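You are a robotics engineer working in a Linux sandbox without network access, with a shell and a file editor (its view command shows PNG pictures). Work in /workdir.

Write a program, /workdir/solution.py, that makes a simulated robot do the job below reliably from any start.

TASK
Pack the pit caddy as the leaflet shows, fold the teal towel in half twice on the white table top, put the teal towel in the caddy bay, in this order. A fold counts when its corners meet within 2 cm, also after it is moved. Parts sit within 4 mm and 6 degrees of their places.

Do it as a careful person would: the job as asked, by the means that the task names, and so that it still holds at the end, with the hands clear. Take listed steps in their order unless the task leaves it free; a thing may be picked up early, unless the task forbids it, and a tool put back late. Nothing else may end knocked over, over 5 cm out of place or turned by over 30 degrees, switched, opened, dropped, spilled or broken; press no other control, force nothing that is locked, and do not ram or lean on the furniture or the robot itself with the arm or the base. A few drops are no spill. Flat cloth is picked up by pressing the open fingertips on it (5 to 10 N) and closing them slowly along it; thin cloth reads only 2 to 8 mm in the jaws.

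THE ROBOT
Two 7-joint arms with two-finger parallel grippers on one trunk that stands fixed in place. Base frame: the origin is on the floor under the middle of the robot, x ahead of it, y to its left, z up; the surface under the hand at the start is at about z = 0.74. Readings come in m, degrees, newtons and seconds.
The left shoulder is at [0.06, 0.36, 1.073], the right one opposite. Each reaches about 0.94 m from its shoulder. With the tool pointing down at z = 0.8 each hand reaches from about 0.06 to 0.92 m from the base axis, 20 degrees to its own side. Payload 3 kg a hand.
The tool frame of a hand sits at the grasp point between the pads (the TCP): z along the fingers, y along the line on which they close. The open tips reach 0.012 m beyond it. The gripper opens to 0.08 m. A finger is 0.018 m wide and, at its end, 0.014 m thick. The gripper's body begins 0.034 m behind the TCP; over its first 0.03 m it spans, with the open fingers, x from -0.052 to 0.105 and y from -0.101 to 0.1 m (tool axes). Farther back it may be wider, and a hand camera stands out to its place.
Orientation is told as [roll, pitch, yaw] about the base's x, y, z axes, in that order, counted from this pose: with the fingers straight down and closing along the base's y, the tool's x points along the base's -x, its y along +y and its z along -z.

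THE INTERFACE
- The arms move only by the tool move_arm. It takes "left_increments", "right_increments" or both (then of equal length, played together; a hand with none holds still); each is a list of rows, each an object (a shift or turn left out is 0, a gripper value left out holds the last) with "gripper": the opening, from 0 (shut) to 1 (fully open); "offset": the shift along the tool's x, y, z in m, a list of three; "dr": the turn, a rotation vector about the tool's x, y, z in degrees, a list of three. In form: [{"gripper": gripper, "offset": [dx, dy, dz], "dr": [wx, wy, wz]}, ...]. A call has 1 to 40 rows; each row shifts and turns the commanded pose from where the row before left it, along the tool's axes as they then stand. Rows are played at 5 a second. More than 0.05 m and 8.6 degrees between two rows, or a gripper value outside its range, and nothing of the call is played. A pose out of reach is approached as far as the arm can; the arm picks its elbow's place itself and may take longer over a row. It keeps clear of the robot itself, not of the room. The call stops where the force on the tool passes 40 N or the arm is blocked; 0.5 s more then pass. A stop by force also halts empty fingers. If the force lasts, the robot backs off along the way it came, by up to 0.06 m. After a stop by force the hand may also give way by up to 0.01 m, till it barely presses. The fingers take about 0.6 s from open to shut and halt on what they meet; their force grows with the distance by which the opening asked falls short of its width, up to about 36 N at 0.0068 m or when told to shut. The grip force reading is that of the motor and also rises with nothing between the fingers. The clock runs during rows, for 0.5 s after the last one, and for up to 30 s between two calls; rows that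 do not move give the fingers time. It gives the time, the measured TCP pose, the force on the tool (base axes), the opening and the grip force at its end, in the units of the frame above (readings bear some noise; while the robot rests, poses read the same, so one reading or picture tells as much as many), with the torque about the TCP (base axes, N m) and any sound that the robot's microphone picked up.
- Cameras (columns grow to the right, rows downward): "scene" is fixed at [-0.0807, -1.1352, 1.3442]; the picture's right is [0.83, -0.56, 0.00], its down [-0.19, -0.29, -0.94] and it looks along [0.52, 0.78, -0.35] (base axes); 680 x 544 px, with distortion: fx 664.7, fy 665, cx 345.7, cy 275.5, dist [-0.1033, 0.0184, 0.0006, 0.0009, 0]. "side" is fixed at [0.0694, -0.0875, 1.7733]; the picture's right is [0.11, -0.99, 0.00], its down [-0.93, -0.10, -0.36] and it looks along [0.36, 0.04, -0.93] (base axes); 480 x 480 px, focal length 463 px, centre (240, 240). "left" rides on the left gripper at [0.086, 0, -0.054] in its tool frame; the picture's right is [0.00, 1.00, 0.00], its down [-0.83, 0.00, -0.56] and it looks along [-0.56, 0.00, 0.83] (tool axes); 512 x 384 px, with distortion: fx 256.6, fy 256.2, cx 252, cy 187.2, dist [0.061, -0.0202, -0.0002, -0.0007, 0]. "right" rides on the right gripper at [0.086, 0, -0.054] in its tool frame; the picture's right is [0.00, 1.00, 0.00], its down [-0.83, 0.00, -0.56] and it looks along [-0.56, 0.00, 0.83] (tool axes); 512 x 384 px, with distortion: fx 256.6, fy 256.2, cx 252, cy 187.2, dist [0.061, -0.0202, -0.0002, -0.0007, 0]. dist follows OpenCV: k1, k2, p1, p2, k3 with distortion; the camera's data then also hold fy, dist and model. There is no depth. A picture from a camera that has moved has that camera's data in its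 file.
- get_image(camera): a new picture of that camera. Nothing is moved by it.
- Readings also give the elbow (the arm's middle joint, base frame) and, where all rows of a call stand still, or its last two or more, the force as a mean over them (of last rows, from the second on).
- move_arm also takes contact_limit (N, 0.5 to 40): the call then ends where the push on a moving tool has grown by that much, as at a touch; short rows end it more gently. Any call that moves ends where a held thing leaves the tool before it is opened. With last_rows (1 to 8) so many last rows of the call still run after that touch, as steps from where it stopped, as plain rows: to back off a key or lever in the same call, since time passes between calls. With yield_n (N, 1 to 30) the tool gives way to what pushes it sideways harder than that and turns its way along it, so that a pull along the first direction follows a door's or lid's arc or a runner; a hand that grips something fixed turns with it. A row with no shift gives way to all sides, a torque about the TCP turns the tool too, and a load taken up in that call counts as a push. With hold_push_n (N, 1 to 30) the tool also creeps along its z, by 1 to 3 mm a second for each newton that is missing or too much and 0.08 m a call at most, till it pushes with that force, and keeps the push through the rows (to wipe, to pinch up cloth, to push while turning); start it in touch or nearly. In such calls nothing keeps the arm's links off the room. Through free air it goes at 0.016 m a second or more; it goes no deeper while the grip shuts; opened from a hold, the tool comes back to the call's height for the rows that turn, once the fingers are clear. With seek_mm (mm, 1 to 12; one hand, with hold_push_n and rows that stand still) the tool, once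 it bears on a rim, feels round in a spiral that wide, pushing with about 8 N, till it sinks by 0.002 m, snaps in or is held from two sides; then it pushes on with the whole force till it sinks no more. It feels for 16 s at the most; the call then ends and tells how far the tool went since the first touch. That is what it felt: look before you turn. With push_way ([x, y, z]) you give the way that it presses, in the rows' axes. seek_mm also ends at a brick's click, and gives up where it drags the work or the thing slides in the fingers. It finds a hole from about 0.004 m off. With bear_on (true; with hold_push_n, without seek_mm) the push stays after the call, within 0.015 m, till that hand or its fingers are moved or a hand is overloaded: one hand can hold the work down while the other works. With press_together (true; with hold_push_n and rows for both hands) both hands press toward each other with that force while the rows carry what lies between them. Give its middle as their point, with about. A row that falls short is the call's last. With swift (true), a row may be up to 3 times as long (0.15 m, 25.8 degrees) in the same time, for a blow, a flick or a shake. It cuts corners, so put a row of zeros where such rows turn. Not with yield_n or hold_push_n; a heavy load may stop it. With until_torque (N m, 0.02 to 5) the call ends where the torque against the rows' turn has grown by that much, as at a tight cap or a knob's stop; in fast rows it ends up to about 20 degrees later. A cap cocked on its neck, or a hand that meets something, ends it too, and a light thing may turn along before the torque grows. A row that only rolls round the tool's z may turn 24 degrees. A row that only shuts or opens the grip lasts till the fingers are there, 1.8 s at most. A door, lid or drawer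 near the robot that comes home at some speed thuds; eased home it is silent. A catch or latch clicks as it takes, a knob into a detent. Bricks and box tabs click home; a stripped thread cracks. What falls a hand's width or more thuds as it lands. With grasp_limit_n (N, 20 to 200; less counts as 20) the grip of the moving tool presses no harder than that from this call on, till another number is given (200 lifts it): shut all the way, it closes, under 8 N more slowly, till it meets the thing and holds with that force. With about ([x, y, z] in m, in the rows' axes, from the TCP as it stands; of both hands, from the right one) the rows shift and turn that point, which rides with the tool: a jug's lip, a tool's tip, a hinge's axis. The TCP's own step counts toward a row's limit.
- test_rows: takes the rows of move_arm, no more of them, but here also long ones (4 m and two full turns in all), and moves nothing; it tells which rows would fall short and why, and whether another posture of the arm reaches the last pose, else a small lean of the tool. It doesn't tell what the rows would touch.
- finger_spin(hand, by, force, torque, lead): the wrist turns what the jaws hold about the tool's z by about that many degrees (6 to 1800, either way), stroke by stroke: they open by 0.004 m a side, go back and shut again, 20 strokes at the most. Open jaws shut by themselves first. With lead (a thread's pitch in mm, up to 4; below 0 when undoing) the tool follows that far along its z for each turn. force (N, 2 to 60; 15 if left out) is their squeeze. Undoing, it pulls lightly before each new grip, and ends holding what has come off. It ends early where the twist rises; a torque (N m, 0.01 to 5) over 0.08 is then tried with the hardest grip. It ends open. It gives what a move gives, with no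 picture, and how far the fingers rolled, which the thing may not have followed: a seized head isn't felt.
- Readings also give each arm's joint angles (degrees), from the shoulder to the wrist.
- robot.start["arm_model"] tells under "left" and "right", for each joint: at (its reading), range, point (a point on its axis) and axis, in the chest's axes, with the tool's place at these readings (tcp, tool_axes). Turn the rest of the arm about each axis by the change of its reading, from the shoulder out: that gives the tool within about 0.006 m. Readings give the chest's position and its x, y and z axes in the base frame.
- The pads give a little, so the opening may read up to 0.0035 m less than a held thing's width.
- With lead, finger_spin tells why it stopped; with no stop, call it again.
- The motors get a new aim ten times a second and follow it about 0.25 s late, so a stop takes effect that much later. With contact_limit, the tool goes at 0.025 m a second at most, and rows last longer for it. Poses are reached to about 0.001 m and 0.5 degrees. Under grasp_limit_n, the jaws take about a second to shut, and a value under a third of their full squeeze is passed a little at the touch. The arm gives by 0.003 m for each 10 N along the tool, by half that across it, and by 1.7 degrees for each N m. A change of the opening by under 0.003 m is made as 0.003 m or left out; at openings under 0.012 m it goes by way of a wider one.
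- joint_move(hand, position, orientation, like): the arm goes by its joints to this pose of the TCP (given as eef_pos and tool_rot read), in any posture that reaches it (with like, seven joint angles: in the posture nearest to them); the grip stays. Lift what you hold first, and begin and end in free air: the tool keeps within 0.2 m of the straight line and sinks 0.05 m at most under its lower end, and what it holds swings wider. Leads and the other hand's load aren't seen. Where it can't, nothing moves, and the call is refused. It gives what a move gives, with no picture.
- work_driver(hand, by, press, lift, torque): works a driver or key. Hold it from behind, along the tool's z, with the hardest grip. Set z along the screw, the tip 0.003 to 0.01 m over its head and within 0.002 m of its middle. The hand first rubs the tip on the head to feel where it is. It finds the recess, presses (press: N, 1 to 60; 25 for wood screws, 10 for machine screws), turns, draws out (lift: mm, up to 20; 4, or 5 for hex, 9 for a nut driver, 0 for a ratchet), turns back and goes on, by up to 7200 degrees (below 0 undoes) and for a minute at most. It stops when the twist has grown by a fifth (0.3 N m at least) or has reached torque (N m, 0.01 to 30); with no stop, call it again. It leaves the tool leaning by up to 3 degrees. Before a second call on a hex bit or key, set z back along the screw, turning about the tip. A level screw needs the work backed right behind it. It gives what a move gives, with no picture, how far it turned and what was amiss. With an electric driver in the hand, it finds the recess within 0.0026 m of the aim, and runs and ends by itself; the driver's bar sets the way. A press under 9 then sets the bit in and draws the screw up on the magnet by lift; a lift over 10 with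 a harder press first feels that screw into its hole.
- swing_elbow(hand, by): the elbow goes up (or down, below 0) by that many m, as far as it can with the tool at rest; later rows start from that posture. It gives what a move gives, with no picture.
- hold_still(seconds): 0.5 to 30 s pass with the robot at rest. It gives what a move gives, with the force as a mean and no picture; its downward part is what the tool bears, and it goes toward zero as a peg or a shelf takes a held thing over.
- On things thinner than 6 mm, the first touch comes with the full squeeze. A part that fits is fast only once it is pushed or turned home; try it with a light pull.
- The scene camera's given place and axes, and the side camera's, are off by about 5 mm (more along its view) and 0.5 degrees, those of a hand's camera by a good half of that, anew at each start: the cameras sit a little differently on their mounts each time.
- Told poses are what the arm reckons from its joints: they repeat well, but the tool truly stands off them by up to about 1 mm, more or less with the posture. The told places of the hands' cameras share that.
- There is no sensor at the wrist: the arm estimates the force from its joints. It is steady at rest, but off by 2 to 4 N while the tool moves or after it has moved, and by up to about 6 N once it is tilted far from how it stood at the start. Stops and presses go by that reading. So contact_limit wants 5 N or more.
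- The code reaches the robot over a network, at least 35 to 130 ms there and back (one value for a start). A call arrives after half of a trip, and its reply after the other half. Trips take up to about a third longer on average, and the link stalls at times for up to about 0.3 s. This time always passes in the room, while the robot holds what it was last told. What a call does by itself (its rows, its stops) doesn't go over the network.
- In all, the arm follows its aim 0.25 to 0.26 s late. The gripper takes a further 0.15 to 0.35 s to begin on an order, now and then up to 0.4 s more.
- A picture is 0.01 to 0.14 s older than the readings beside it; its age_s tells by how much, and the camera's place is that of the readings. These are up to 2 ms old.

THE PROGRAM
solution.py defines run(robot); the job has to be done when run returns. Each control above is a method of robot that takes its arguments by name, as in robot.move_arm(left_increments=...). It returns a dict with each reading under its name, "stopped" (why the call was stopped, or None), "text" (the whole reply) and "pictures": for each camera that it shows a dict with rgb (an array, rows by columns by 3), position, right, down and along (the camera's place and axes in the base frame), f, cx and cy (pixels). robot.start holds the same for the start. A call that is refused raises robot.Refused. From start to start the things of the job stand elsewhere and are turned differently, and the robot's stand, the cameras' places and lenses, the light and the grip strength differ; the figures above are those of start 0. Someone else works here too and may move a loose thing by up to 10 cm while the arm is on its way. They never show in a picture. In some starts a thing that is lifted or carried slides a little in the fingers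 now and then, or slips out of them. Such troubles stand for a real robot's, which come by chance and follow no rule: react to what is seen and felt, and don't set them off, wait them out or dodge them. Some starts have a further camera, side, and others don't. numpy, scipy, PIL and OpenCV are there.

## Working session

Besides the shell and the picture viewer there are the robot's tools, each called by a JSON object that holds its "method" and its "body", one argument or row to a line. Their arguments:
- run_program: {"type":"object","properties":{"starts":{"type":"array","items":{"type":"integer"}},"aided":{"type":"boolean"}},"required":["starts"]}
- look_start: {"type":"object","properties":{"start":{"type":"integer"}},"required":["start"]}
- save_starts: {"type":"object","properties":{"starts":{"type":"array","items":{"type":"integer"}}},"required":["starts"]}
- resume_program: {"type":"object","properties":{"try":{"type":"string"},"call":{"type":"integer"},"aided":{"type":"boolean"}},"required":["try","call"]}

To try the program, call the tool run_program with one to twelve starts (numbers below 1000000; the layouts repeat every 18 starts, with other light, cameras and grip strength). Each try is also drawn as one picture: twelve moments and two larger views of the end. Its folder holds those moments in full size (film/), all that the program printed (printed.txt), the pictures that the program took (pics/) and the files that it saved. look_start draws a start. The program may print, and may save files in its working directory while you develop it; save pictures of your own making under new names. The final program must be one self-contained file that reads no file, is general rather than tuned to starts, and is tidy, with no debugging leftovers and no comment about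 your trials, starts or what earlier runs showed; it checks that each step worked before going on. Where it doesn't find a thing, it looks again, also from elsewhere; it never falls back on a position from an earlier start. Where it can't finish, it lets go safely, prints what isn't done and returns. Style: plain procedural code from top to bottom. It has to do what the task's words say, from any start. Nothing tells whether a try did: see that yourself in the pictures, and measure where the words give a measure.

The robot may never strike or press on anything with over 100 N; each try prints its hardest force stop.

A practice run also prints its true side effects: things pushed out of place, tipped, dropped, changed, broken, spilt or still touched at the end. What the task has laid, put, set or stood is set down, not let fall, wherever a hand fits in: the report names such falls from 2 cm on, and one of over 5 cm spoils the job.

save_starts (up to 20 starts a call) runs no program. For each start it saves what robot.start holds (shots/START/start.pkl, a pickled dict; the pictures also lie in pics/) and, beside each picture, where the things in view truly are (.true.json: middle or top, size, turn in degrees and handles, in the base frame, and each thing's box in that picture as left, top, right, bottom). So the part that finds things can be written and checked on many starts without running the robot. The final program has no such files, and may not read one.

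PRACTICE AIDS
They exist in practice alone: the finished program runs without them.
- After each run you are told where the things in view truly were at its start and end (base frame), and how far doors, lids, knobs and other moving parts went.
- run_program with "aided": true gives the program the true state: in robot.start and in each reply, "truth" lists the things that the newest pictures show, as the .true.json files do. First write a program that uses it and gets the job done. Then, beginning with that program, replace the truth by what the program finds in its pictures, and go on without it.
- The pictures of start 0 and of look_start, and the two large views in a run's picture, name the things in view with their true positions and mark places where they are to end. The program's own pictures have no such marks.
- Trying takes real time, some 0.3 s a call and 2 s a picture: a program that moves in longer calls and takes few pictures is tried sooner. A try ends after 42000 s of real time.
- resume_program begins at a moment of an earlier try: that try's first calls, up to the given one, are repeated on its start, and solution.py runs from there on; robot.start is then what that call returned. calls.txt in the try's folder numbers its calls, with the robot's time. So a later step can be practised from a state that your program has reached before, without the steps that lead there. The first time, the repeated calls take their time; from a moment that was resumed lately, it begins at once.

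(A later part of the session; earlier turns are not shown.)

```bash
cd /workdir && cat src/i_towel.py
```

```text
# ---------------------------------------------------------------- handling the towel

NIP_OPENING, NIP_PUSH, FINGERTIP = 0.05, 6, np.array([0.018, 0.014, 0.012])
NIP_PITCHES = (-15, 12)


def fingertips_down(spot, yaw, pitch):
    """The poses at which the lowest line of the fingertips lies on the table, midway over the spot."""
    spot, yaw, pitch = np.asarray(spot, float), np.asarray(yaw, float), np.asarray(pitch, float)
    edge, (cos, sin) = np.sign(pitch) * FINGERTIP[0] / 2, np.moveaxis(direction(pitch), -1, 0)
    place = spot - direction(yaw) * (edge * cos - FINGERTIP[2] * sin)[..., None]
    height = state["table"] + FINGERTIP[2] * cos + edge * sin
    return np.stack(np.broadcast_arrays(place[..., 0], place[..., 1], height, 0.0, pitch, yaw), -1)


def abreast(goals, starts=None):
    """Ways to the goals on which two hands swing round each other, so that neither crosses the other's place."""
    ways = {hand: segment((starts or state["aim"])[hand], goal, 5) for hand, goal in goals.items()}
    if len(goals) == 2:
        middles, gaps = (ways["left"] + ways["right"])[:, :2] / 2, (ways["left"] - ways["right"])[[0, -1], :2]
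        halves = direction(90 + segment(*wrap(heading(gaps) - 90), 5)) * segment(*length(gaps), 5)[:, None] / 2
        for hand in goals:
            ways[hand][:, :2] = middles + SIDE[hand] * halves
    return {hand: way[1:] for hand, way in ways.items()}


def corner_nip(hand, corner, closing, across, pitch):
    """The pose for pinching a corner with the fingers closing along that heading.

    The camera is on the outer side, if across is the heading from the right hand to the left one.
    """
    spot = corner["tip"] + 0.017 * corner["inward"] + direction(closing) * (NIP_OPENING + FINGERTIP[1]) / 2
    usual = across - 90 - 90 * SIDE[hand]
    return fingertips_down(spot, wrist_yaw(hand, spot, usual + wrap(closing - 90 - usual, 180))[0], pitch)


def closings_for(corner, wanted):
    """Headings along which both fingertips come to lie on a corner, the nearest to the wanted one first."""
    middle, half = heading(corner["inward"]), min(corner["angle"] / 2, 45)
    best = np.clip(wrap(wanted - middle), -half, half)
    return [middle + off for off in (best, *sorted((-half, 0, half), key=lambda off: abs(off - best))[1:])]


def free_hands(poses, cloud, opening=NIP_OPENING, margin=0.012):
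    return all(clearance(raised(pose, 0.003), opening, cloud) > margin for pose in poses)


def nip(robot, hand, pose, slide=0.0):
    """Presses the open fingertips on the cloth, pinches it up and takes them off the table.

    With a slide of 1 the finger on the tool's -y side stays put and the other one goes the whole way.
    """
    go(robot, hand, raised(pose, 0.03), step=0.03)
    trust_readings(hand)
    if go(robot, hand, raised(pose, 0.005), contact_limit=8) == "out of reach":
        return False
    for _ in range(4):
        count = int(np.ceil(state["width"][hand] / 0.005 - 0.1))
        openings = np.linspace(state["width"][hand], 0, count + 1)[1:]
        rows = [{"gripper": float(opening / 0.08), "offset": [0, -slide * state["width"][hand] / count / 2, 0]}
                for opening in openings]
        reply = robot.move_arm(**{hand + "_increments": [{}] * 3 + rows + [{}]}, hold_push_n=NIP_PUSH - slide,
                               push_way=(-UP @ tool_axes(pose)).tolist(), grasp_limit_n=200)
        note(reply, exact=[hand])
        if not reply["stopped"]:
            break
    go(robot, hand, raised(state["aim"][hand], 0.006), opening=0)
    return has_cloth(hand)


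def has_cloth(hand, layers=2):
    """Whether at least so many layers of cloth lie between the fingers."""
    return {2: 0.0013, 4: 0.0035}[layers] < state["width"][hand] < 0.03


def leave_cloth(robot, hands, opening=0.06):
    if hands:
        note(robot.move_arm(**{hand + "_increments": [{"gripper": opening / 0.08}] for hand in hands}))
        move(robot, {hand: [raised(state["aim"][hand], 0.06)] for hand in hands}, step=0.02)


def take_corner(robot, hand, corner, closing, across, pitch):
    """Looks at a corner from near and pinches it; returns the way out of the cloth in the tool's y, or 0."""
    for _ in range(2):
        outline = towel_outline([look(robot, hand)], corner["tip"] - 0.1, corner["tip"] + 0.1)
        near = [other for other in ([] if outline is None else corners_of(outline))
                if length(other["tip"] - corner["tip"]) < 0.025]
        if not near:
            return 0
        corner = min(near, key=lambda other: length(other["tip"] - corner["tip"]) - 0.01 * other["score"])
        pose = corner_nip(hand, corner, closings_for(corner, closing)[0], across, pitch)
        pose[5] = state["aim"][hand][5] + wrap(pose[5] - state["aim"][hand][5])
        outward = -np.sign(direction(closing) @ direction(pose[5] + 90))
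        go(robot, hand, raised(pose, 0.08))
        if nip(robot, hand, pose):
            return outward
        set_jaws(robot, hand, NIP_OPENING)
        go(robot, hand, raised(pose, 0.12))
    return 0


def pair_merit(outline, first, second):
    """How much it promises to lift the towel by these two corners.

    The ends of a long side are best, above all of the side that trailed when the towel was last laid.
    """
    gap = second["tip"] - first["tip"]
    aimed = max(abs(abs(wrap(heading(way) - heading(corner["inward"]))) - corner["angle"] / 2)
                for corner, way in ((first, gap), (second, -gap)))
    edge = max(edge_between(outline, first, second), edge_between(outline, second, first))
    side = 1.5 * ramp(length(gap), TOWEL_SHORT + 0.015, TOWEL_LONG - 0.05) + 0.3 * (abs(length(gap) - TOWEL_SHORT) < 0.02)
    merit = np.sqrt((first["score"] + 0.1) * (second["score"] + 0.1)) * (1 + side * (edge + ramp(aimed, 35, 15)))
    if state["way"] is not None and unit(first["inward"] + second["inward"]) @ state["way"] > 0.7:
        merit *= 1.5 if length(gap) > TOWEL_SHORT + 0.03 else 0.6
    return merit * (0.3 if length(gap) > TOWEL_LONG + 0.025 else 1)


def plan_pair(robot, outline, corners, cloud):
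    """Two corners that the hands can pinch together: for each hand its corner, closing, across and pitch."""
    plans = []
    for left in corners:
        for right in corners:
            gap = left["tip"] - right["tip"]
            if length(gap) < 0.1 or abs(wrap(heading(gap) - 90)) > 115:
                continue
            inward = left_of(unit(gap))
            inward *= np.sign(inward @ (left["inward"] + right["inward"] + 10 * (outline.mean(axis=0) - left["tip"])))
            options = {hand: [(corner, closing, 90 + wrap(heading(gap) - 90), pitch)
                              for closing in closings_for(corner, heading(inward)) for pitch in NIP_PITCHES]
                       for hand, corner in zip(HANDS, (left, right))}
            poses = {hand: np.array([corner_nip(hand, *option) for option in options[hand]]) for hand in HANDS}
            picks = np.int32(lattice(range(6), range(6)))
            loads = effort({hand: np.stack([poses[hand][pick], raised(poses[hand][pick], 0.12)], 1)
                            for hand, pick in zip(HANDS, picks.T)})
            square = np.prod([np.array([0.7 + 0.3 * direction(2 * (option[1] - heading(inward)))[0]
                                        for option in options[hand]])[pick] for hand, pick in zip(HANDS, picks.T)], 0)
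            merits = pair_merit(outline, left, right) * (1 - 0.4 * loads) * np.sqrt(square)
            plans += [(merit, {hand: options[hand][k] for hand, k in zip(HANDS, pick)})
                      for merit, pick, load in zip(merits, picks, loads) if load < 1]
    return first_workable(robot, plans, cloud)


def plan_single(robot, corners, cloud):
    """A corner that one hand can pinch."""
    plans = []
    for hand in HANDS:
        for corner in corners:
            for closing in closings_for(corner, heading(corner["inward"])):
                for across, pitch in lattice([90, 270], NIP_PITCHES):
                    pose = corner_nip(hand, corner, closing, across, pitch)
                    load = effort({hand: np.array([pose, raised(pose, 0.12)])})
                    if load < 1:
                        plans.append(((corner["score"] + 0.1) * (1 - 0.4 * load), {hand: (corner, closing, across, pitch)}))
    return first_workable(robot, plans, cloud)


def approach(poses):
    """The ways on which the hands, from high over the table, come to hover over these poses."""
    high = {hand: at_height(pose, 0.28) for hand, pose in poses.items()}
    starts = {hand: state["aim"][hand] for hand in poses}
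    if len(poses) == 2:
        across = wrap(heading(poses["left"] - poses["right"]) - 90)
        starts = {hand: np.r_[starts[hand][:3], poses[hand][3:5], np.clip(poses[hand][5] - across, *(
            [-45, 45] - np.array(90 * SIDE[hand])))] for hand in poses}
    ways = abreast(high, starts)
    return {hand: np.array([starts[hand], *ways[hand], raised(pose, 0.12)]) for hand, pose in poses.items()}


def can_approach(robot, poses):
    ways = approach(poses)
    return effort(ways) < 1.05 and in_reach(robot, {hand: [*ways[hand], raised(poses[hand], 0.003)] for hand in poses})


def first_workable(robot, plans, cloud):
    tests = 0
    for merit, plan in sorted(plans, key=lambda entry: -entry[0]):
        poses = {hand: corner_nip(hand, *option) for hand, option in plan.items()}
        if tests < 12 and free_hands(poses.values(), cloud):
            tests += 1
            if len(plan) == 1:
                hop(robot, {OTHER[hand]: rest_pose(OTHER[hand]) for hand in plan})
            if can_approach(robot, poses):
                return merit, plan
    return 0.0, None


# Hanging cloth is laid along a course: how far the hands have travelled, and how high the fingertips are.
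# A frame tells where: the place at which the hands' middle ends, the heading square to the line between
# the hands, and the lead, which is 1 if they travel along that heading and -1 if against it.

def travel(frames):
    return direction(frames[..., 2]) * frames[..., 3:]


def free_frames(headings, leads, course, width):
    """The frames in which cloth of this width lands on the bare table, with a cost for lack of room."""
    x, y = state["walls"] - ROOM
    frames = lattice(span(x - 0.14, x + 0.31, 0.025), span(y - 0.66, y - 0.16, 0.025), headings, leads)
    rim = lattice(np.linspace(-course[-1, 0], 0.04, 5), np.linspace(-width / 2, width / 2, 5))
    ahead = travel(frames)[:, None]
    room = room_at(frames[:, None, :2] + ahead * rim[:, :1] + left_of(ahead) * rim[:, 1:]).min(axis=1)
    return frames[room > 0.01], 4 * np.maximum(0.08 - room[room > 0.01], 0)


def lay_ways(frames, pitches, spacing, course):
    ahead, ways = travel(frames)[:, None], {}
    for hand, pitch in pitches.items():
        spots = (frames[:, None, :2] + ahead * (course[:, :1] - course[-1, 0])
                 + left_of(direction(frames[:, 2:3])) * SIDE[hand] * spacing / 2)
        yaw = wrist_yaw(hand, frames, frames[:, 2] - 90 * SIDE[hand])[0]
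        ways[hand] = fingertips_down(spots, yaw[:, None], pitch) + course[:, 1:] * np.eye(6)[2]
        ways[hand][..., :2] = spots
    return ways


def rate_lays(frames, costs, pitches, spacing, course):
    """The frames that the arms can manage, each with its cost and the hands' ways."""
    if not len(frames):
        return []
    ways = lay_ways(frames, pitches, spacing, course)
    loads = effort(ways)
    return [(costs[k] + max(loads[k], 0.3) - 0.002 * sum(pitches.values()), frames[k],
             {hand: ways[hand][k] for hand in ways}) for k in np.flatnonzero(loads < 1.1)]


def lay_down(robot, lays, hands):
    """Lays the hanging cloth in the best of the rated ways that is free and in reach; False if there is none."""
    cloud, tried = obstacles(), []
    for _, frame, ways in sorted(lays, key=lambda lay: lay[0])[:1500]:
        if len(tried) > 14 or any(length((frame - other) * [1, 1, 0.003, 1]) < 0.04 for other in tried):
            continue
        if all(free_hands(way[:0:-1], cloud) for way in ways.values()):
            tried.append(frame)
            lead_in = abreast({hand: way[0] for hand, way in ways.items()})
            if effort(lead_in) < 1.15 and in_reach(robot, {hand: [*lead_in[hand], *ways[hand][1:]] for hand in hands}):
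                state["way"] = travel(frame)
                return not (move(robot, lead_in, step=0.02)
                            or move(robot, {hand: way[1:] for hand, way in ways.items()}, step=0.014))
    return False


def give_up(robot):
    """Lowers whatever cloth the hands hold to the table and leaves it there."""
    hands = [hand for hand in HANDS if has_cloth(hand)]
    for height in np.arange(0.03, SAFE_HEIGHT, 0.03) if hands else ():
        lowered = {hand: [at_height(state["aim"][hand], height)] for hand in hands}
        if all(free_hands(way, obstacles()) for way in lowered.values()):
            move(robot, lowered, step=0.02)
            break
    leave_cloth(robot, hands)
    state.update(folds=0, way=None)


def lift(robot, hands, height):
    """Lifts the cloth gently; False if a hand has lost it."""
    move(robot, {hand: [at_height(state["aim"][hand], height)] for hand in hands}, step=0.018)
    return all(has_cloth(hand) for hand in hands)


def pull_taut(robot, widest):
    """Moves the hands apart till the cloth between them is straight; returns their distance."""
    def apart(by, **options):
        way = np.r_[unit((state["aim"]["left"] - state["aim"]["right"])[:2]), 0, 0, 0, 0]
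        move(robot, {hand: [state["aim"][hand] + way * SIDE[hand] * by / 2] for hand in HANDS}, **options)

    def spacing():
        return length((state["pose"]["left"] - state["pose"]["right"])[:2])

    apart(widest - spacing(), step=0.005, contact_limit=5)
    apart(-0.008)
    return spacing()


def hang_out(robot):
    """Holds the towel up between both hands over the middle of the free table; returns the hands' distance."""
    half = max(length((state["aim"]["left"] - state["aim"]["right"])[:2]), 0.17) / 2
    y = state["walls"][1] - ROOM[1] - 0.4
    move(robot, abreast({hand: np.array([0.5, y + SIDE[hand] * half, state["table"] + 0.4, 0, -15, -90 * SIDE[hand]])
                         for hand in HANDS}), step=0.03)
    return pull_taut(robot, 0.46)


def spread_once(robot, outline):
    """Lifts the towel by two corners, or else by one, and lays it out again."""
    cloud, corners = obstacles(), corners_of(outline)
    merit, plan = plan_pair(robot, outline, corners, cloud)
    if plan is None or merit < 0.5 * max(corner["score"] for corner in corners) - 0.15:
        plan = plan_single(robot, corners, cloud)[1] or plan
    if plan is None:
        raise Unfinished("the towel lies out of reach")
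    if move(robot, approach({hand: corner_nip(hand, *option) for hand, option in plan.items()}), opening=NIP_OPENING):
        return
    hands = list(plan)
    leads = [take_corner(robot, hand, *plan[hand]) * SIDE[hand] for hand in hands]
    if not all(leads):
        return leave_cloth(robot, hands)
    state["folds"] = 0
    if not lift(robot, hands, 0.2 if len(hands) == 2 else 0.46):
        return give_up(robot)
    spacing = hang_out(robot) if len(hands) == 2 else 0.0
    long_side = spacing > TOWEL_SHORT + 0.005
    hang = 0.42 if not spacing else (TOWEL_SHORT if long_side else TOWEL_LONG) - 0.054
    for share in (1.0, 0.85, 0.6) if all(has_cloth(hand) for hand in hands) else ():
        course = np.array([[0, hang + 0.015], [0, hang - 0.004], [0.3 * hang * share, 0.83 * hang],
                           [(hang + 0.04) * share, 0.035]])
        headings = np.arange(-90, 91, 15) if spacing else np.arange(-180, 180, 15)
        frames, costs = free_frames(headings, [np.sign(sum(leads)) or leads[0]], course, max(spacing + 0.05, 0.14))
        costs += 0.002 * np.abs(wrap(frames[:, 2] - (0 if long_side else 90), 180))
        lays = [lay for pitches in lattice(*[NIP_PITCHES] * len(hands))
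                for lay in rate_lays(frames, costs, dict(zip(hands, pitches)), spacing, course)]
        if lay_down(robot, lays, hands):
            return leave_cloth(robot, hands)
    give_up(robot)
```

```bash
cd /workdir && cat src/a_base.py src/b_cam.py src/c_move.py src/d_world.py
```

```text
"""Pack the pit caddy, fold the teal towel twice and lay it in the caddy's bay.

Lengths are in metres and angles in degrees, in the robot's base frame. A pose is
[x, y, z, roll, pitch, yaw]. Heights of things are counted from the table top.
"""
from collections import Counter

import cv2
import numpy as np
from scipy import ndimage
from scipy.spatial import cKDTree
from scipy.spatial.transform import Rotation

HANDS = ("left", "right")
UP = np.array([0.0, 0.0, 1.0])
TOOL_DOWN = np.diag([-1.0, 1.0, -1.0])

state = {}


class Unfinished(Exception):
    """Tells which step of the job could not be done."""


# ---------------------------------------------------------------- geometry

def unit(v):
    v = np.asarray(v, float)
    return v / np.maximum(np.linalg.norm(v, axis=-1, keepdims=True), 1e-9)


def wrap(angle, period=360.0):
    return (angle + period / 2) % period - period / 2


def heading(v):
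    v = np.asarray(v, float)
    return np.degrees(np.arctan2(v[..., 1], v[..., 0]))


def direction(angle):
    return np.stack([np.cos(np.radians(angle)), np.sin(np.radians(angle))], -1)


def length(v):
    return np.linalg.norm(v, axis=-1)


def dot(a, b):
    return np.sum(a * b, axis=-1)


def turn(yaw, pitch=0.0, roll=0.0):
    return Rotation.from_euler("xyz", [roll, pitch, yaw], degrees=True).as_matrix()


def tool_axes(pose):
    angles = np.asarray(pose, float)[..., 3:]
    turns = Rotation.from_euler("xyz", angles.reshape(-1, 3), degrees=True).as_matrix()
    return turns.reshape(angles.shape[:-1] + (3, 3)) @ TOOL_DOWN


def pose_from(position, axes):
    return np.r_[position, Rotation.from_matrix(axes @ TOOL_DOWN).as_euler("xyz", degrees=True)]


def segment(a, b, count):
    return np.linspace(np.asarray(a, float), np.asarray(b, float), count)


def arc(radius, height, first=0.0, last=360.0, count=40):
    angles = np.radians(np.linspace(first, last, count, endpoint=last - first < 360))
    return np.c_[radius * np.cos(angles), radius * np.sin(angles), np.full(count, height)]


def lattice(*ranges):
    """All combinations of the given values, one to a row."""
    return np.stack(np.meshgrid(*ranges, indexing="ij"), -1).reshape(-1, len(ranges))


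# ---------------------------------------------------------------- cameras

def make_view(picture, mount=None):
    """A picture with its camera; mount corrects the told place of a hand's camera."""
    axes = unit([picture["right"], picture["down"], picture["along"]])
    view = {"at": np.array(picture["position"], float), "axes": axes, "raw": picture["rgb"],
            "focal": np.array([picture["f"], picture.get("fy", picture["f"])], float),
            "centre": np.array([picture["cx"], picture["cy"]], float),
            "dist": np.array(picture.get("dist", np.zeros(5)), float), "maps": {}}
    if mount is not None:
        view.update(remounted(view, mount))
    rgb = picture["rgb"].astype(np.float32)
    some = rgb[::4, ::4].reshape(-1, 3)
    pale = some[np.ptp(some, axis=1) < 0.36 * some.max(axis=1)]
    pale = pale[pale.sum(axis=1) >= np.percentile(pale.sum(axis=1), 50)]
    view["rgb"] = rgb / np.maximum(np.median(pale, axis=0), 1.0)
    return view


def remounted(view, mount):
    """The camera shifted and turned along its own axes."""
    twist = Rotation.from_rotvec(mount[3:], degrees=True).as_matrix()
    return {**view, "at": view["at"] + mount[:3] @ view["axes"], "axes": twist.T @ view["axes"]}


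def project(view, points):
    local = (np.asarray(points, float) - view["at"]) @ view["axes"].T
    flat = local[..., :2] / np.maximum(local[..., 2:], 1e-3)
    flat = np.clip(flat, -1.5, 1.5)
    x, y = flat[..., 0], flat[..., 1]
    k1, k2, p1, p2, k3 = view["dist"]
    r2 = x * x + y * y
    gain = 1 + r2 * (k1 + r2 * (k2 + r2 * k3))
    bent = np.stack([x * gain + 2 * p1 * x * y + p2 * (r2 + 2 * x * x),
                     y * gain + 2 * p2 * x * y + p1 * (r2 + 2 * y * y)], -1)
    return bent * view["focal"] + view["centre"]


def sight_lines(view, pixels):
    pixels = np.asarray(pixels, float)
    flat = ((pixels - view["centre"]) / view["focal"]).reshape(-1, 1, 2)
    flat = cv2.undistortPoints(flat, np.eye(3), view["dist"]).reshape(-1, 2)
    return unit(np.c_[flat, np.ones(len(flat))] @ view["axes"]).reshape(pixels.shape[:-1] + (3,))


def on_level(view, pixels, z):
    lines = sight_lines(view, pixels)
    return view["at"] + lines * (z - view["at"][2]) / np.minimum(lines[..., 2:], -0.05)


def sample(image, pixels):
    """Picture values between pixels; NaN outside the picture."""
    return ndimage.map_coordinates(image, [pixels[..., 1], pixels[..., 0]], order=1, cval=np.nan)


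def ramp(value, low, high):
    return np.clip((value - low) / (high - low), 0.0, 1.0)


HUES = {"red": (0, 20), "yellow": (45, 17), "green": (130, 27), "teal": (176, 23),
        "blue": (220, 20), "purple": (272, 28)}


def layer(view, name):
    """How much each pixel looks like a colour, 'dark' or 'pale'; NaN where the fingers are."""
    maps, rgb = view["maps"], view["rgb"]
    if name in maps:
        return maps[name]
    if "hsv" not in maps:
        maps["hsv"] = cv2.cvtColor(cv2.GaussianBlur(rgb, (0, 0), 0.7), cv2.COLOR_RGB2HSV)
    hue, saturation, value = np.moveaxis(maps["hsv"], -1, 0)
    if name == "bright":
        result = rgb.mean(axis=2)
    elif name == "pale":
        result = rgb.min(axis=2)
    elif name == "strong":
        result = rgb.max(axis=2)
    elif name == "ruddy":
        result = rgb[..., 0] - rgb[..., 1]
    elif name == "white":
        result = ramp(value, 0.3, 0.45) * ramp(saturation, 0.38, 0.24)
    elif name == "dark":
        result = ramp(value, 0.42, 0.25) * ramp(saturation * value, 0.14, 0.08)
    else:
        middle, spread = HUES[name]
        result = (ramp(np.abs(wrap(hue - middle)), spread * 1.3, spread * 0.8)
                  * ramp(saturation, 0.15, 0.28) * ramp(saturation * value, 0.03, 0.07))
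    if "hidden" in view:
        result = np.where(view["hidden"], np.nan, result)
    maps[name] = result.astype(np.float32)
    return maps[name]


def fit_outline(views, outline, guess, leeway, reaches=(6, 4, 3, 2, 2)):
    """Fits a shape's parameters to the edges in the pictures.

    outline(parameters, view) lists the shape's edges as (pixels, a pixel on the side where
    the layer is higher, layer name, least step). Leeway is how far each parameter is expected
    to be off. Returns the parameters and the share of the visible outline that was met.
    """
    guess, leeway = np.array(guess, float), np.array(leeway, float)
    free = np.flatnonzero(leeway > 0)
    values, share = guess.copy(), 0.0

    def traced(parameters):
        return np.vstack([edge[0] for view in views for edge in outline(parameters, view)])

    for reach in reaches:
        steps = np.arange(-reach - 1, reach + 1.01, 0.25)
        normals, offsets, strengths = [], [], []
        for view in views:
            for pixels, high_side, name, least in outline(values, view):
                normal = unit(np.gradient(pixels, axis=0))[:, ::-1] * [1, -1]
                normal *= np.sign(np.sum((high_side - pixels) * normal, axis=1, keepdims=True))
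                profile = sample(layer(view, name), pixels[:, None] + steps[:, None] * normal[:, None])
                rise = profile[:, 8:] - profile[:, :-8]
                seen = np.isfinite(rise).all(axis=1)
                rise = np.nan_to_num(rise)
                peak = rise.max(axis=1, keepdims=True)
                near = np.abs(steps[4:-4] - steps[4:-4][rise.argmax(axis=1)][:, None]) <= 1.5
                weight = np.maximum(rise - 0.6 * peak, 0) * near + 1e-9
                normals.append(normal)
                offsets.append(weight @ steps[4:-4] / weight.sum(axis=1))
                strengths.append(np.where(seen & np.isfinite(least), peak[:, 0] / least, np.nan))
        normals, offsets, strengths = map(np.concatenate, (normals, offsets, strengths))
        found = np.nan_to_num(strengths) >= 1
        if found.sum() < 8:
            return values, 0.0
        here = traced(values)
        slopes = np.stack([np.sum((traced(values + 0.01 * leeway * (np.arange(len(guess)) == k))
                                   - here) * normals, axis=1) / 0.01 for k in free], axis=1)
        drift = (values - guess)[free] / leeway[free]
        change = np.zeros(len(free))
        for tolerance in np.geomspace(reach, 0.6, 6):
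            weight = found / (1 + ((offsets - slopes @ change) / tolerance) ** 2) ** 2
            change = np.linalg.solve(slopes.T * weight @ slopes + np.eye(len(free)),
                                     slopes.T * weight @ offsets - drift)
        values[free] += change * leeway[free]
        met = found & (np.abs(offsets - slopes @ change) < 1.2)
        share = met.sum() / max(np.isfinite(strengths).sum(), min(0.25 * len(met), 24))
    return values, share


# Edges of a finger's dark pad with the gripper open: from, to, and the way to the lighter side.
PAD_EDGES = (([0.0087, 0.043, 0.00926], [0.0087, 0.048, 0.00926], [0, 0, 1]),
             ([-0.00795, 0.043, -0.0062], [-0.00795, 0.047, -0.0062], [-1, 0, 0]),
             ([0.0087, 0.0493, 0.008], [0.0087, 0.0493, -0.0045], [0, 1, 0]),
             ([0.005, 0.0479, -0.0062], [-0.007, 0.0479, -0.0062], [0, 1, 0]),
             ([-0.0077, 0.0395, -0.0045], [-0.0077, 0.0395, -0.001], [0, -1, 0]))


def find_mount(view, pose):
    """Where a hand's camera really sits, from where it sees the open fingers' pads."""
    axes = tool_axes(pose)
    edges = [(pose[:3] + segment(a, b, 10) * [1, side, 1] @ axes.T, axes @ np.multiply(way, [1, side, 1]) / 1000)
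             for side in (-1, 1) for a, b, way in PAD_EDGES]
    points = np.vstack([line for line, _ in edges])
    ways = np.vstack([np.tile(way, (10, 1)) for _, way in edges])
    across = np.arange(-0.008, 0.0081, 0.001)
    shifts = lattice(across, across, np.arange(-0.012, 0.0121, 0.0015))
    moved = points - (shifts @ view["axes"])[:, None]
    level = np.log(layer(view, "bright") + 0.05)
    steps = sample(level, project(view, moved + ways)) - sample(level, project(view, moved - ways))
    best = shifts[np.nanmean(np.clip(steps, -0.7, 0.7), axis=1).argmax()]

    def outline(mount, _):
        camera = remounted(view, mount)
        return [(project(camera, line), project(camera, line + way), "bright", 0.08) for line, way in edges]

    return fit_outline([view], outline, np.r_[best, 0, 0, 0], [0.003, 0.003, 0.004, 0, 0, 0.4])


def finger_mask(view, pose, width):
    """The pixels that a hand's own fingers cover."""
    mask = np.zeros(view["raw"].shape[:2], np.uint8)
    for side in (-1, 1):
        for block in (lattice([-0.01, 0.01], [-0.001, 0.016], [-0.008, 0.012]),
                      np.vstack([lattice([-0.011, 0.011], [0.005, 0.018], [-0.006]),
                                 lattice([-0.012, 0.012], [0.0, 0.028], [-0.03])]),
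                      lattice([-0.012, 0.012], [-0.001, 0.028], [-0.05, -0.026])):
            corners = pose[:3] + (block + [0, width / 2, 0]) * [1, side, 1] @ tool_axes(pose).T
            cv2.fillConvexPoly(mask, cv2.convexHull(np.int32(project(view, corners))), 1)
    return mask > 0


def covered(view, clouds):
    """The view with the things that these clouds outline blanked out."""
    mask = np.uint8(view["hidden"])
    for cloud in clouds:
        cv2.fillConvexPoly(mask, cv2.convexHull(np.int32(project(view, cloud))), 1)
    return {**view, "hidden": mask > 0, "maps": {}}


def look(robot, hand):
    """A new view from a hand's camera."""
    view = make_view(robot.get_image(camera=hand)["pictures"][hand], state["mount"].get(hand))
    view["pose"] = state["pose"][hand].copy()
    view["hidden"] = finger_mask(view, view["pose"], state["width"][hand])
    return view


# ---------------------------------------------------------------- moving

def note(reply, exact=()):
    """Keeps the readings, and from them the estimate of each hand's commanded pose."""
    state["reply"] = reply
    for hand in HANDS:
        pose = np.array(list(reply[hand + "_eef_pos"]) + list(reply[hand + "_tool_rot"]), float)
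        aim = state["aim"].get(hand, pose)
        pose[3:] = aim[3:] + wrap(pose[3:] - aim[3:])
        error = pose - aim
        near = np.linalg.norm(error[:3]) < 0.002 and np.abs(error[3:]).max() < 0.8
        state["aim"][hand] = aim + error * (0.25 if near and hand not in exact else 1.0)
        state["pose"][hand] = pose
        state["width"][hand] = reply[hand + "_gripper_width"]


def rows_through(poses):
    """The rows that lead from the first pose through the others."""
    rows = []
    for a, b in zip(poses, poses[1:]):
        axes = tool_axes(a)
        twist = Rotation.from_matrix(axes.T @ tool_axes(b)).as_rotvec(degrees=True)
        rows.append({"offset": (axes.T @ (b[:3] - a[:3])).tolist(), "dr": twist.tolist()})
    return rows


def fine_paths(ways, step, swing):
    """Each hand's waypoints cut into equally many steps, from its commanded pose on."""
    paths = {hand: [state["aim"][hand]] for hand in ways}
    for goals in zip(*ways.values()):
        gaps = [np.asarray(goal, float) - paths[hand][-1] for hand, goal in zip(ways, goals)]
        count = max(max(np.linalg.norm(gap[:3]) / step, np.hypot(abs(gap[3]) + abs(gap[5]), gap[4]) / swing)
                    for gap in gaps)
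        for hand, goal in zip(ways, goals):
            paths[hand] += list(segment(paths[hand][-1], goal, max(int(np.ceil(count)), 1) + 1)[1:])
    return paths


def move(robot, ways, step=0.04, opening=None, **options):
    """Moves hands through their waypoints together; returns why it stopped, or None."""
    paths = fine_paths(ways, step, 7.5)
    for first in range(0, len(next(iter(paths.values()))) - 1, 40):
        rows = {}
        for hand, path in paths.items():
            rows[hand + "_increments"] = rows_through(path[first:first + 41])
            if opening is not None:
                rows[hand + "_increments"][0]["gripper"] = float(np.clip(opening / 0.08, 0, 1))
            state["aim"][hand] = path[first:first + 41][-1]
        reply = robot.move_arm(**rows, **options)
        note(reply, exact=ways if reply["stopped"] or "hold_push_n" in options else ())
        for hand in ways:
            if SIDE[hand] * reply[hand + "_elbow"][1] > 0.46 and reply[hand + "_elbow"][2] < 1.33:
                note(robot.swing_elbow(hand=hand, by=0.1))
        if reply["stopped"] or "out of reach" in reply["text"]:
            return reply["stopped"] or "out of reach"
    return None


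def go(robot, hand, *poses, **options):
    return move(robot, {hand: poses}, **options)


def trust_readings(hand):
    """Counts the next move from the measured pose, which takes out the arm's steady error."""
    state["aim"][hand] = state["pose"][hand].copy()


def set_jaws(robot, hand, opening, **options):
    note(robot.move_arm(**{hand + "_increments": [{"gripper": float(np.clip(opening / 0.08, 0, 1))}]}, **options))
    return state["width"][hand]


def in_reach(robot, ways):
    """Whether the arms can follow these waypoints from where they are."""
    paths = fine_paths(ways, 1.0, 45.0)
    try:
        reply = robot.test_rows(**{hand + "_increments": rows_through(path) for hand, path in paths.items()})
    except robot.Refused:
        return False
    return "fall short" not in reply["text"]


def at_height(pose, height):
    return np.r_[pose[:2], state["table"] + height, pose[3:]]


def raised(pose, by):
    return np.asarray(pose, float) + [0, 0, by, 0, 0, 0]


SHOULDERS = {"left": np.array([0.06, 0.36, 1.073]), "right": np.array([0.06, -0.36, 1.073])}
SIDE = {"left": 1.0, "right": -1.0}


def wrist_yaw(hand, place, yaw):
    """The yaw as the wrist can reach it at this place, and how many degrees it has to spare."""
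    middle = heading(np.asarray(place)[..., :2] - SHOULDERS[hand][:2]) - 45.0 * SIDE[hand]
    off = wrap(yaw - middle)
    return middle + off, 164.0 - np.abs(off)


def strain(hand, poses):
    """How awkward poses are for the arm, from 0 (easy) to 1 and more (not to be used)."""
    fingers = tool_axes(poses)[..., 2]
    wrist = poses[..., :3] - 0.207 * fingers - SHOULDERS[hand]
    stretch = length(wrist)
    bend = 10 + 100 * stretch - np.degrees(np.arcsin(dot(fingers[..., :2], unit(wrist[..., :2]))))
    return np.max([0 * stretch, (stretch - 0.68) / 0.11, (0.42 - stretch) / 0.12, (40 - bend) / 20,
                   (60 - wrist_yaw(hand, poses, poses[..., 5])[1]) / 45], axis=0)


ARM_RADII = np.array([0.08, 0.08, 0.08, 0.08, 0.075, 0.06, 0.05, 0.035, 0.035, 0.025])


def arm_points(hand, poses):
    """Points along an arm whose elbow is up, from the elbow to the hand's camera."""
    across, along, fingers = np.moveaxis(tool_axes(poses), -1, 0)
    flange = poses[..., :3] - 0.207 * fingers - SHOULDERS[hand]
    wrist = flange - 0.088 * unit(flange - dot(flange, fingers)[..., None] * fingers)
    reach, line = length(wrist)[..., None], unit(wrist)
    out = (0.327 ** 2 - 0.393 ** 2 + reach ** 2) / (2 * reach)
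    elbow = out * line + np.sqrt(np.maximum(0.327 ** 2 - out ** 2, 0)) * unit(UP - line[..., 2:] * line)
    palm = flange + 0.13 * fingers
    points = [*np.linspace(elbow, wrist, 5), flange, flange + 0.07 * fingers,
              palm + 0.07 * along, palm - 0.07 * along, palm + 0.09 * across]
    return np.stack(points, -2) + SHOULDERS[hand]


def effort(ways):
    """The worst strain along the hands' ways, to which the arms' nearness to each other counts."""
    worst = [strain(hand, poses) for hand, poses in ways.items()]
    if len(ways) == 2:
        left, right = (arm_points(hand, ways[hand]) for hand in HANDS)
        gaps = length(left[..., None, :] - right[..., None, :, :]) - ARM_RADII - ARM_RADII[:, None]
        worst.append((0.09 - gaps.min(axis=(-2, -1))) / 0.08)
    return np.max(worst, axis=(0, -1))


def hand_blocks(opening):
    """The hand as boxes in its tool frame: low corners and high corners."""
    half = opening / 2
    blocks = [([-0.020, -0.102, -0.055], [0.020, 0.102, -0.034]),
              ([-0.030, -0.103, -0.125], [0.030, 0.103, -0.055]),
              ([-0.052, -0.030, -0.090], [-0.030, 0.030, -0.050]),
              ([0.072, -0.016, -0.082], [0.108, 0.016, -0.043]),
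              ([0.030, -0.007, -0.105], [0.060, 0.007, -0.079]),
              ([0.060, -0.007, -0.090], [0.080, 0.007, -0.069]),
              ([-0.060, -0.090, -0.170], [0.060, 0.090, -0.125]),
              ([-0.075, -0.075, -0.290], [0.075, 0.075, -0.170])]
    for thick, top, bottom in ((0.015, -0.008, 0.012), (0.019, -0.014, -0.008), (0.023, -0.02, -0.014),
                               (0.027, -0.034, -0.02)):
        blocks.append(([-0.010, half, top], [0.010, half + thick, bottom]))
        blocks.append(([-0.010, -half - thick, top], [0.010, -half, bottom]))
    return np.array(blocks, np.float32).transpose(1, 0, 2)


def clearance(pose, opening, cloud):
    """The least distance from the hand at this pose to the cloud's points; 0 at the table or a wall."""
    axes = tool_axes(pose)
    low, high = hand_blocks(opening)
    middles, sizes = pose[:3] + (low + high) / 2 @ axes.T, (high - low) / 2 @ np.abs(axes.T)
    if (middles - sizes)[:, 2].min() < state["table"] + 0.001 or ((middles + sizes)[:, :2] > state["walls"]).any():
        return 0.0
    local = ((cloud - pose[:3]) @ axes).astype(np.float32)
    local = local[(np.abs(local[:, :2]).max(axis=1) < 0.14) & (local[:, 2] < 0.045)]
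    if not len(local):
        return 0.03
    outside = np.maximum(np.maximum(low - local[:, None], local[:, None] - high), 0)
    return min(0.03, float(np.sqrt((outside ** 2).sum(axis=2).min())))


# ---------------------------------------------------------------- the things and their shapes

BOTTLE_COLOURS = ("purple", "green", "yellow", "red")
CADDY_HALF = np.array([0.1478, 0.1277])
CADDY_CORNER, RIM_HEIGHT, FOOT_HEIGHT, FOOT_INSET = 0.012, 0.0355, 0.0015, 0.002
CADDY_WALL, CADDY_FLOOR, CADDY_DIVIDER = 0.037, 0.004, 0.042
POST, POST_TOP = np.array([0.094, 0.088]), 0.118
SOCKETS, SOCKET_TOP = (np.array([0.094, -0.016]), np.array([0.094, -0.058])), 0.036
RINGS = {"yellow": np.array([0.120, 0.028]), "red": np.array([0.068, 0.028]),
         "purple": np.array([0.120, -0.102]), "green": np.array([0.068, -0.102])}
RING_TOP, RING_RADII = 0.028, (0.0144, 0.0180)
BAY, BAY_HALF = np.array([-0.052, 0.0]), np.array([0.092, 0.124])
WHEEL_RADIUS, WHEEL_HEIGHT = 0.029, 0.025
DISH_RADIUS = 0.022
PACK_SIZE, PACK_ROUNDING = np.array([0.025, 0.047, 0.096]), 0.0004
LABEL = np.array([[-0.0202, 0.036], [0.0202, 0.036], [0.0202, 0.0865], [-0.0202, 0.0865]])
BAND, CAP = (0.030, 0.050), (0.058, 0.074)
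HEIGHTS = {"wheel": WHEEL_HEIGHT, "pack": 0.096, "bottle": 0.088}
LEAFLET_HALF, LEAFLET_SLOPE = 0.21, np.array([0.150, 0.263])


def placed(frame, points):
    """Points of a thing that stands on the table at frame (x, y, yaw), in the base frame."""
    return np.asarray(points, float) @ turn(frame[2]).T + [frame[0], frame[1], state["table"]]


def in_caddy(spot, height=0.0):
    return placed(state["caddy"], [spot[0], spot[1], height])


def caddy_spots(points):
    """Where these points lie over the caddy's floor."""
    return (np.asarray(points)[..., :2] - state["caddy"][:2]) @ turn(state["caddy"][2])[:2, :2]


def span(low, high, gap):
    return np.linspace(low, high, int(np.ceil((high - low) / gap)) + 1)


def drum(radius, bottom, top):
    return np.vstack([arc(radius, z, count=max(4, int(radius / 0.0009))) for z in span(bottom, top, 0.007)])


def block(low, high, gap=0.007):
    return lattice(*[span(a, b, gap) for a, b in zip(low, high)])


def part_cloud(part):
    if part["kind"] == "wheel":
        points = np.vstack([drum(WHEEL_RADIUS, 0, WHEEL_HEIGHT), arc(0.015, WHEEL_HEIGHT, count=10)])
    elif part["kind"] == "pack":
        points = block(PACK_SIZE * [-0.5, -0.5, 0], PACK_SIZE * [0.5, 0.5, 1], 0.0085)
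    else:
        points = np.vstack([drum(0.014, 0, 0.054), drum(0.009, 0.058, 0.074), drum(0.003, 0.081, 0.088)])
    return part["foot"] + points @ part["axes"].T


def caddy_cloud():
    u, v = CADDY_HALF
    pieces = [block([x - 0.002, -v, 0.016], [x + 0.002, v, CADDY_WALL]) for x in (0.002 - u, CADDY_DIVIDER, u - 0.002)]
    pieces += [block([-u, y - 0.002, 0.016], [u, y + 0.002, CADDY_WALL]) for y in (0.002 - v, v - 0.002)]
    pieces += [drum(0.018, 0.02, RING_TOP) + np.r_[spot, 0] for spot in RINGS.values()]
    pieces += [block([-0.027, -0.016, SOCKET_TOP], [0.027, 0.016, SOCKET_TOP]) + np.r_[spot, 0] for spot in SOCKETS]
    pieces.append(drum(0.002, 0.01, POST_TOP) + np.r_[POST, 0])
    return placed(state["caddy"], np.vstack(pieces))


def leaflet_cloud():
    sheet = lattice(span(0, 1, 0.03), span(-LEAFLET_HALF, LEAFLET_HALF, 0.012))
    face = np.c_[sheet[:, 0] * LEAFLET_SLOPE[0], sheet[:, 1], sheet[:, 0] * LEAFLET_SLOPE[1]]
    stand = block([0.02, -LEAFLET_HALF, 0], [0.19, LEAFLET_HALF, 0.26], 0.02)
    stand = stand[stand[:, 2] * LEAFLET_SLOPE[0] < stand[:, 0] * LEAFLET_SLOPE[1]]
    return placed(state["leaflet"], np.vstack([face, stand]))


def make_seats():
    """The places in the caddy, in the leaflet's order."""
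    seats = [("wheel", "dark", POST, CADDY_FLOOR + level * WHEEL_HEIGHT, POST_TOP) for level in range(4)]
    seats += [("pack", "blue", spot, CADDY_FLOOR, SOCKET_TOP) for spot in SOCKETS]
    seats += [("bottle", colour, RINGS[colour], CADDY_FLOOR, RING_TOP) for colour in BOTTLE_COLOURS]
    return [dict(zip(("kind", "colour", "spot", "rest", "rim"), seat), filled=False) for seat in seats]


def seated(seat, frame=None):
    """The part as it sits in this seat, with the caddy at frame or where it was last seen."""
    frame = state["caddy"] if frame is None else frame
    return {"kind": seat["kind"], "colour": seat["colour"], "foot": placed(frame, [*seat["spot"], seat["rest"]]),
            "axes": turn(frame[2] + 90)}


def packed_clouds(frame=None):
    return [part_cloud(seated(seat, frame)) for seat in state["seats"] if seat["filled"]]


def obstacles(without=()):
    """Points on everything that stands on the table, except the given parts."""
    loose = [part_cloud(part) for part in state["parts"] if not any(part is other for other in without)]
    return np.vstack([caddy_cloud(), leaflet_cloud(), *state["heaps"].values(), *packed_clouds(), *loose])
```

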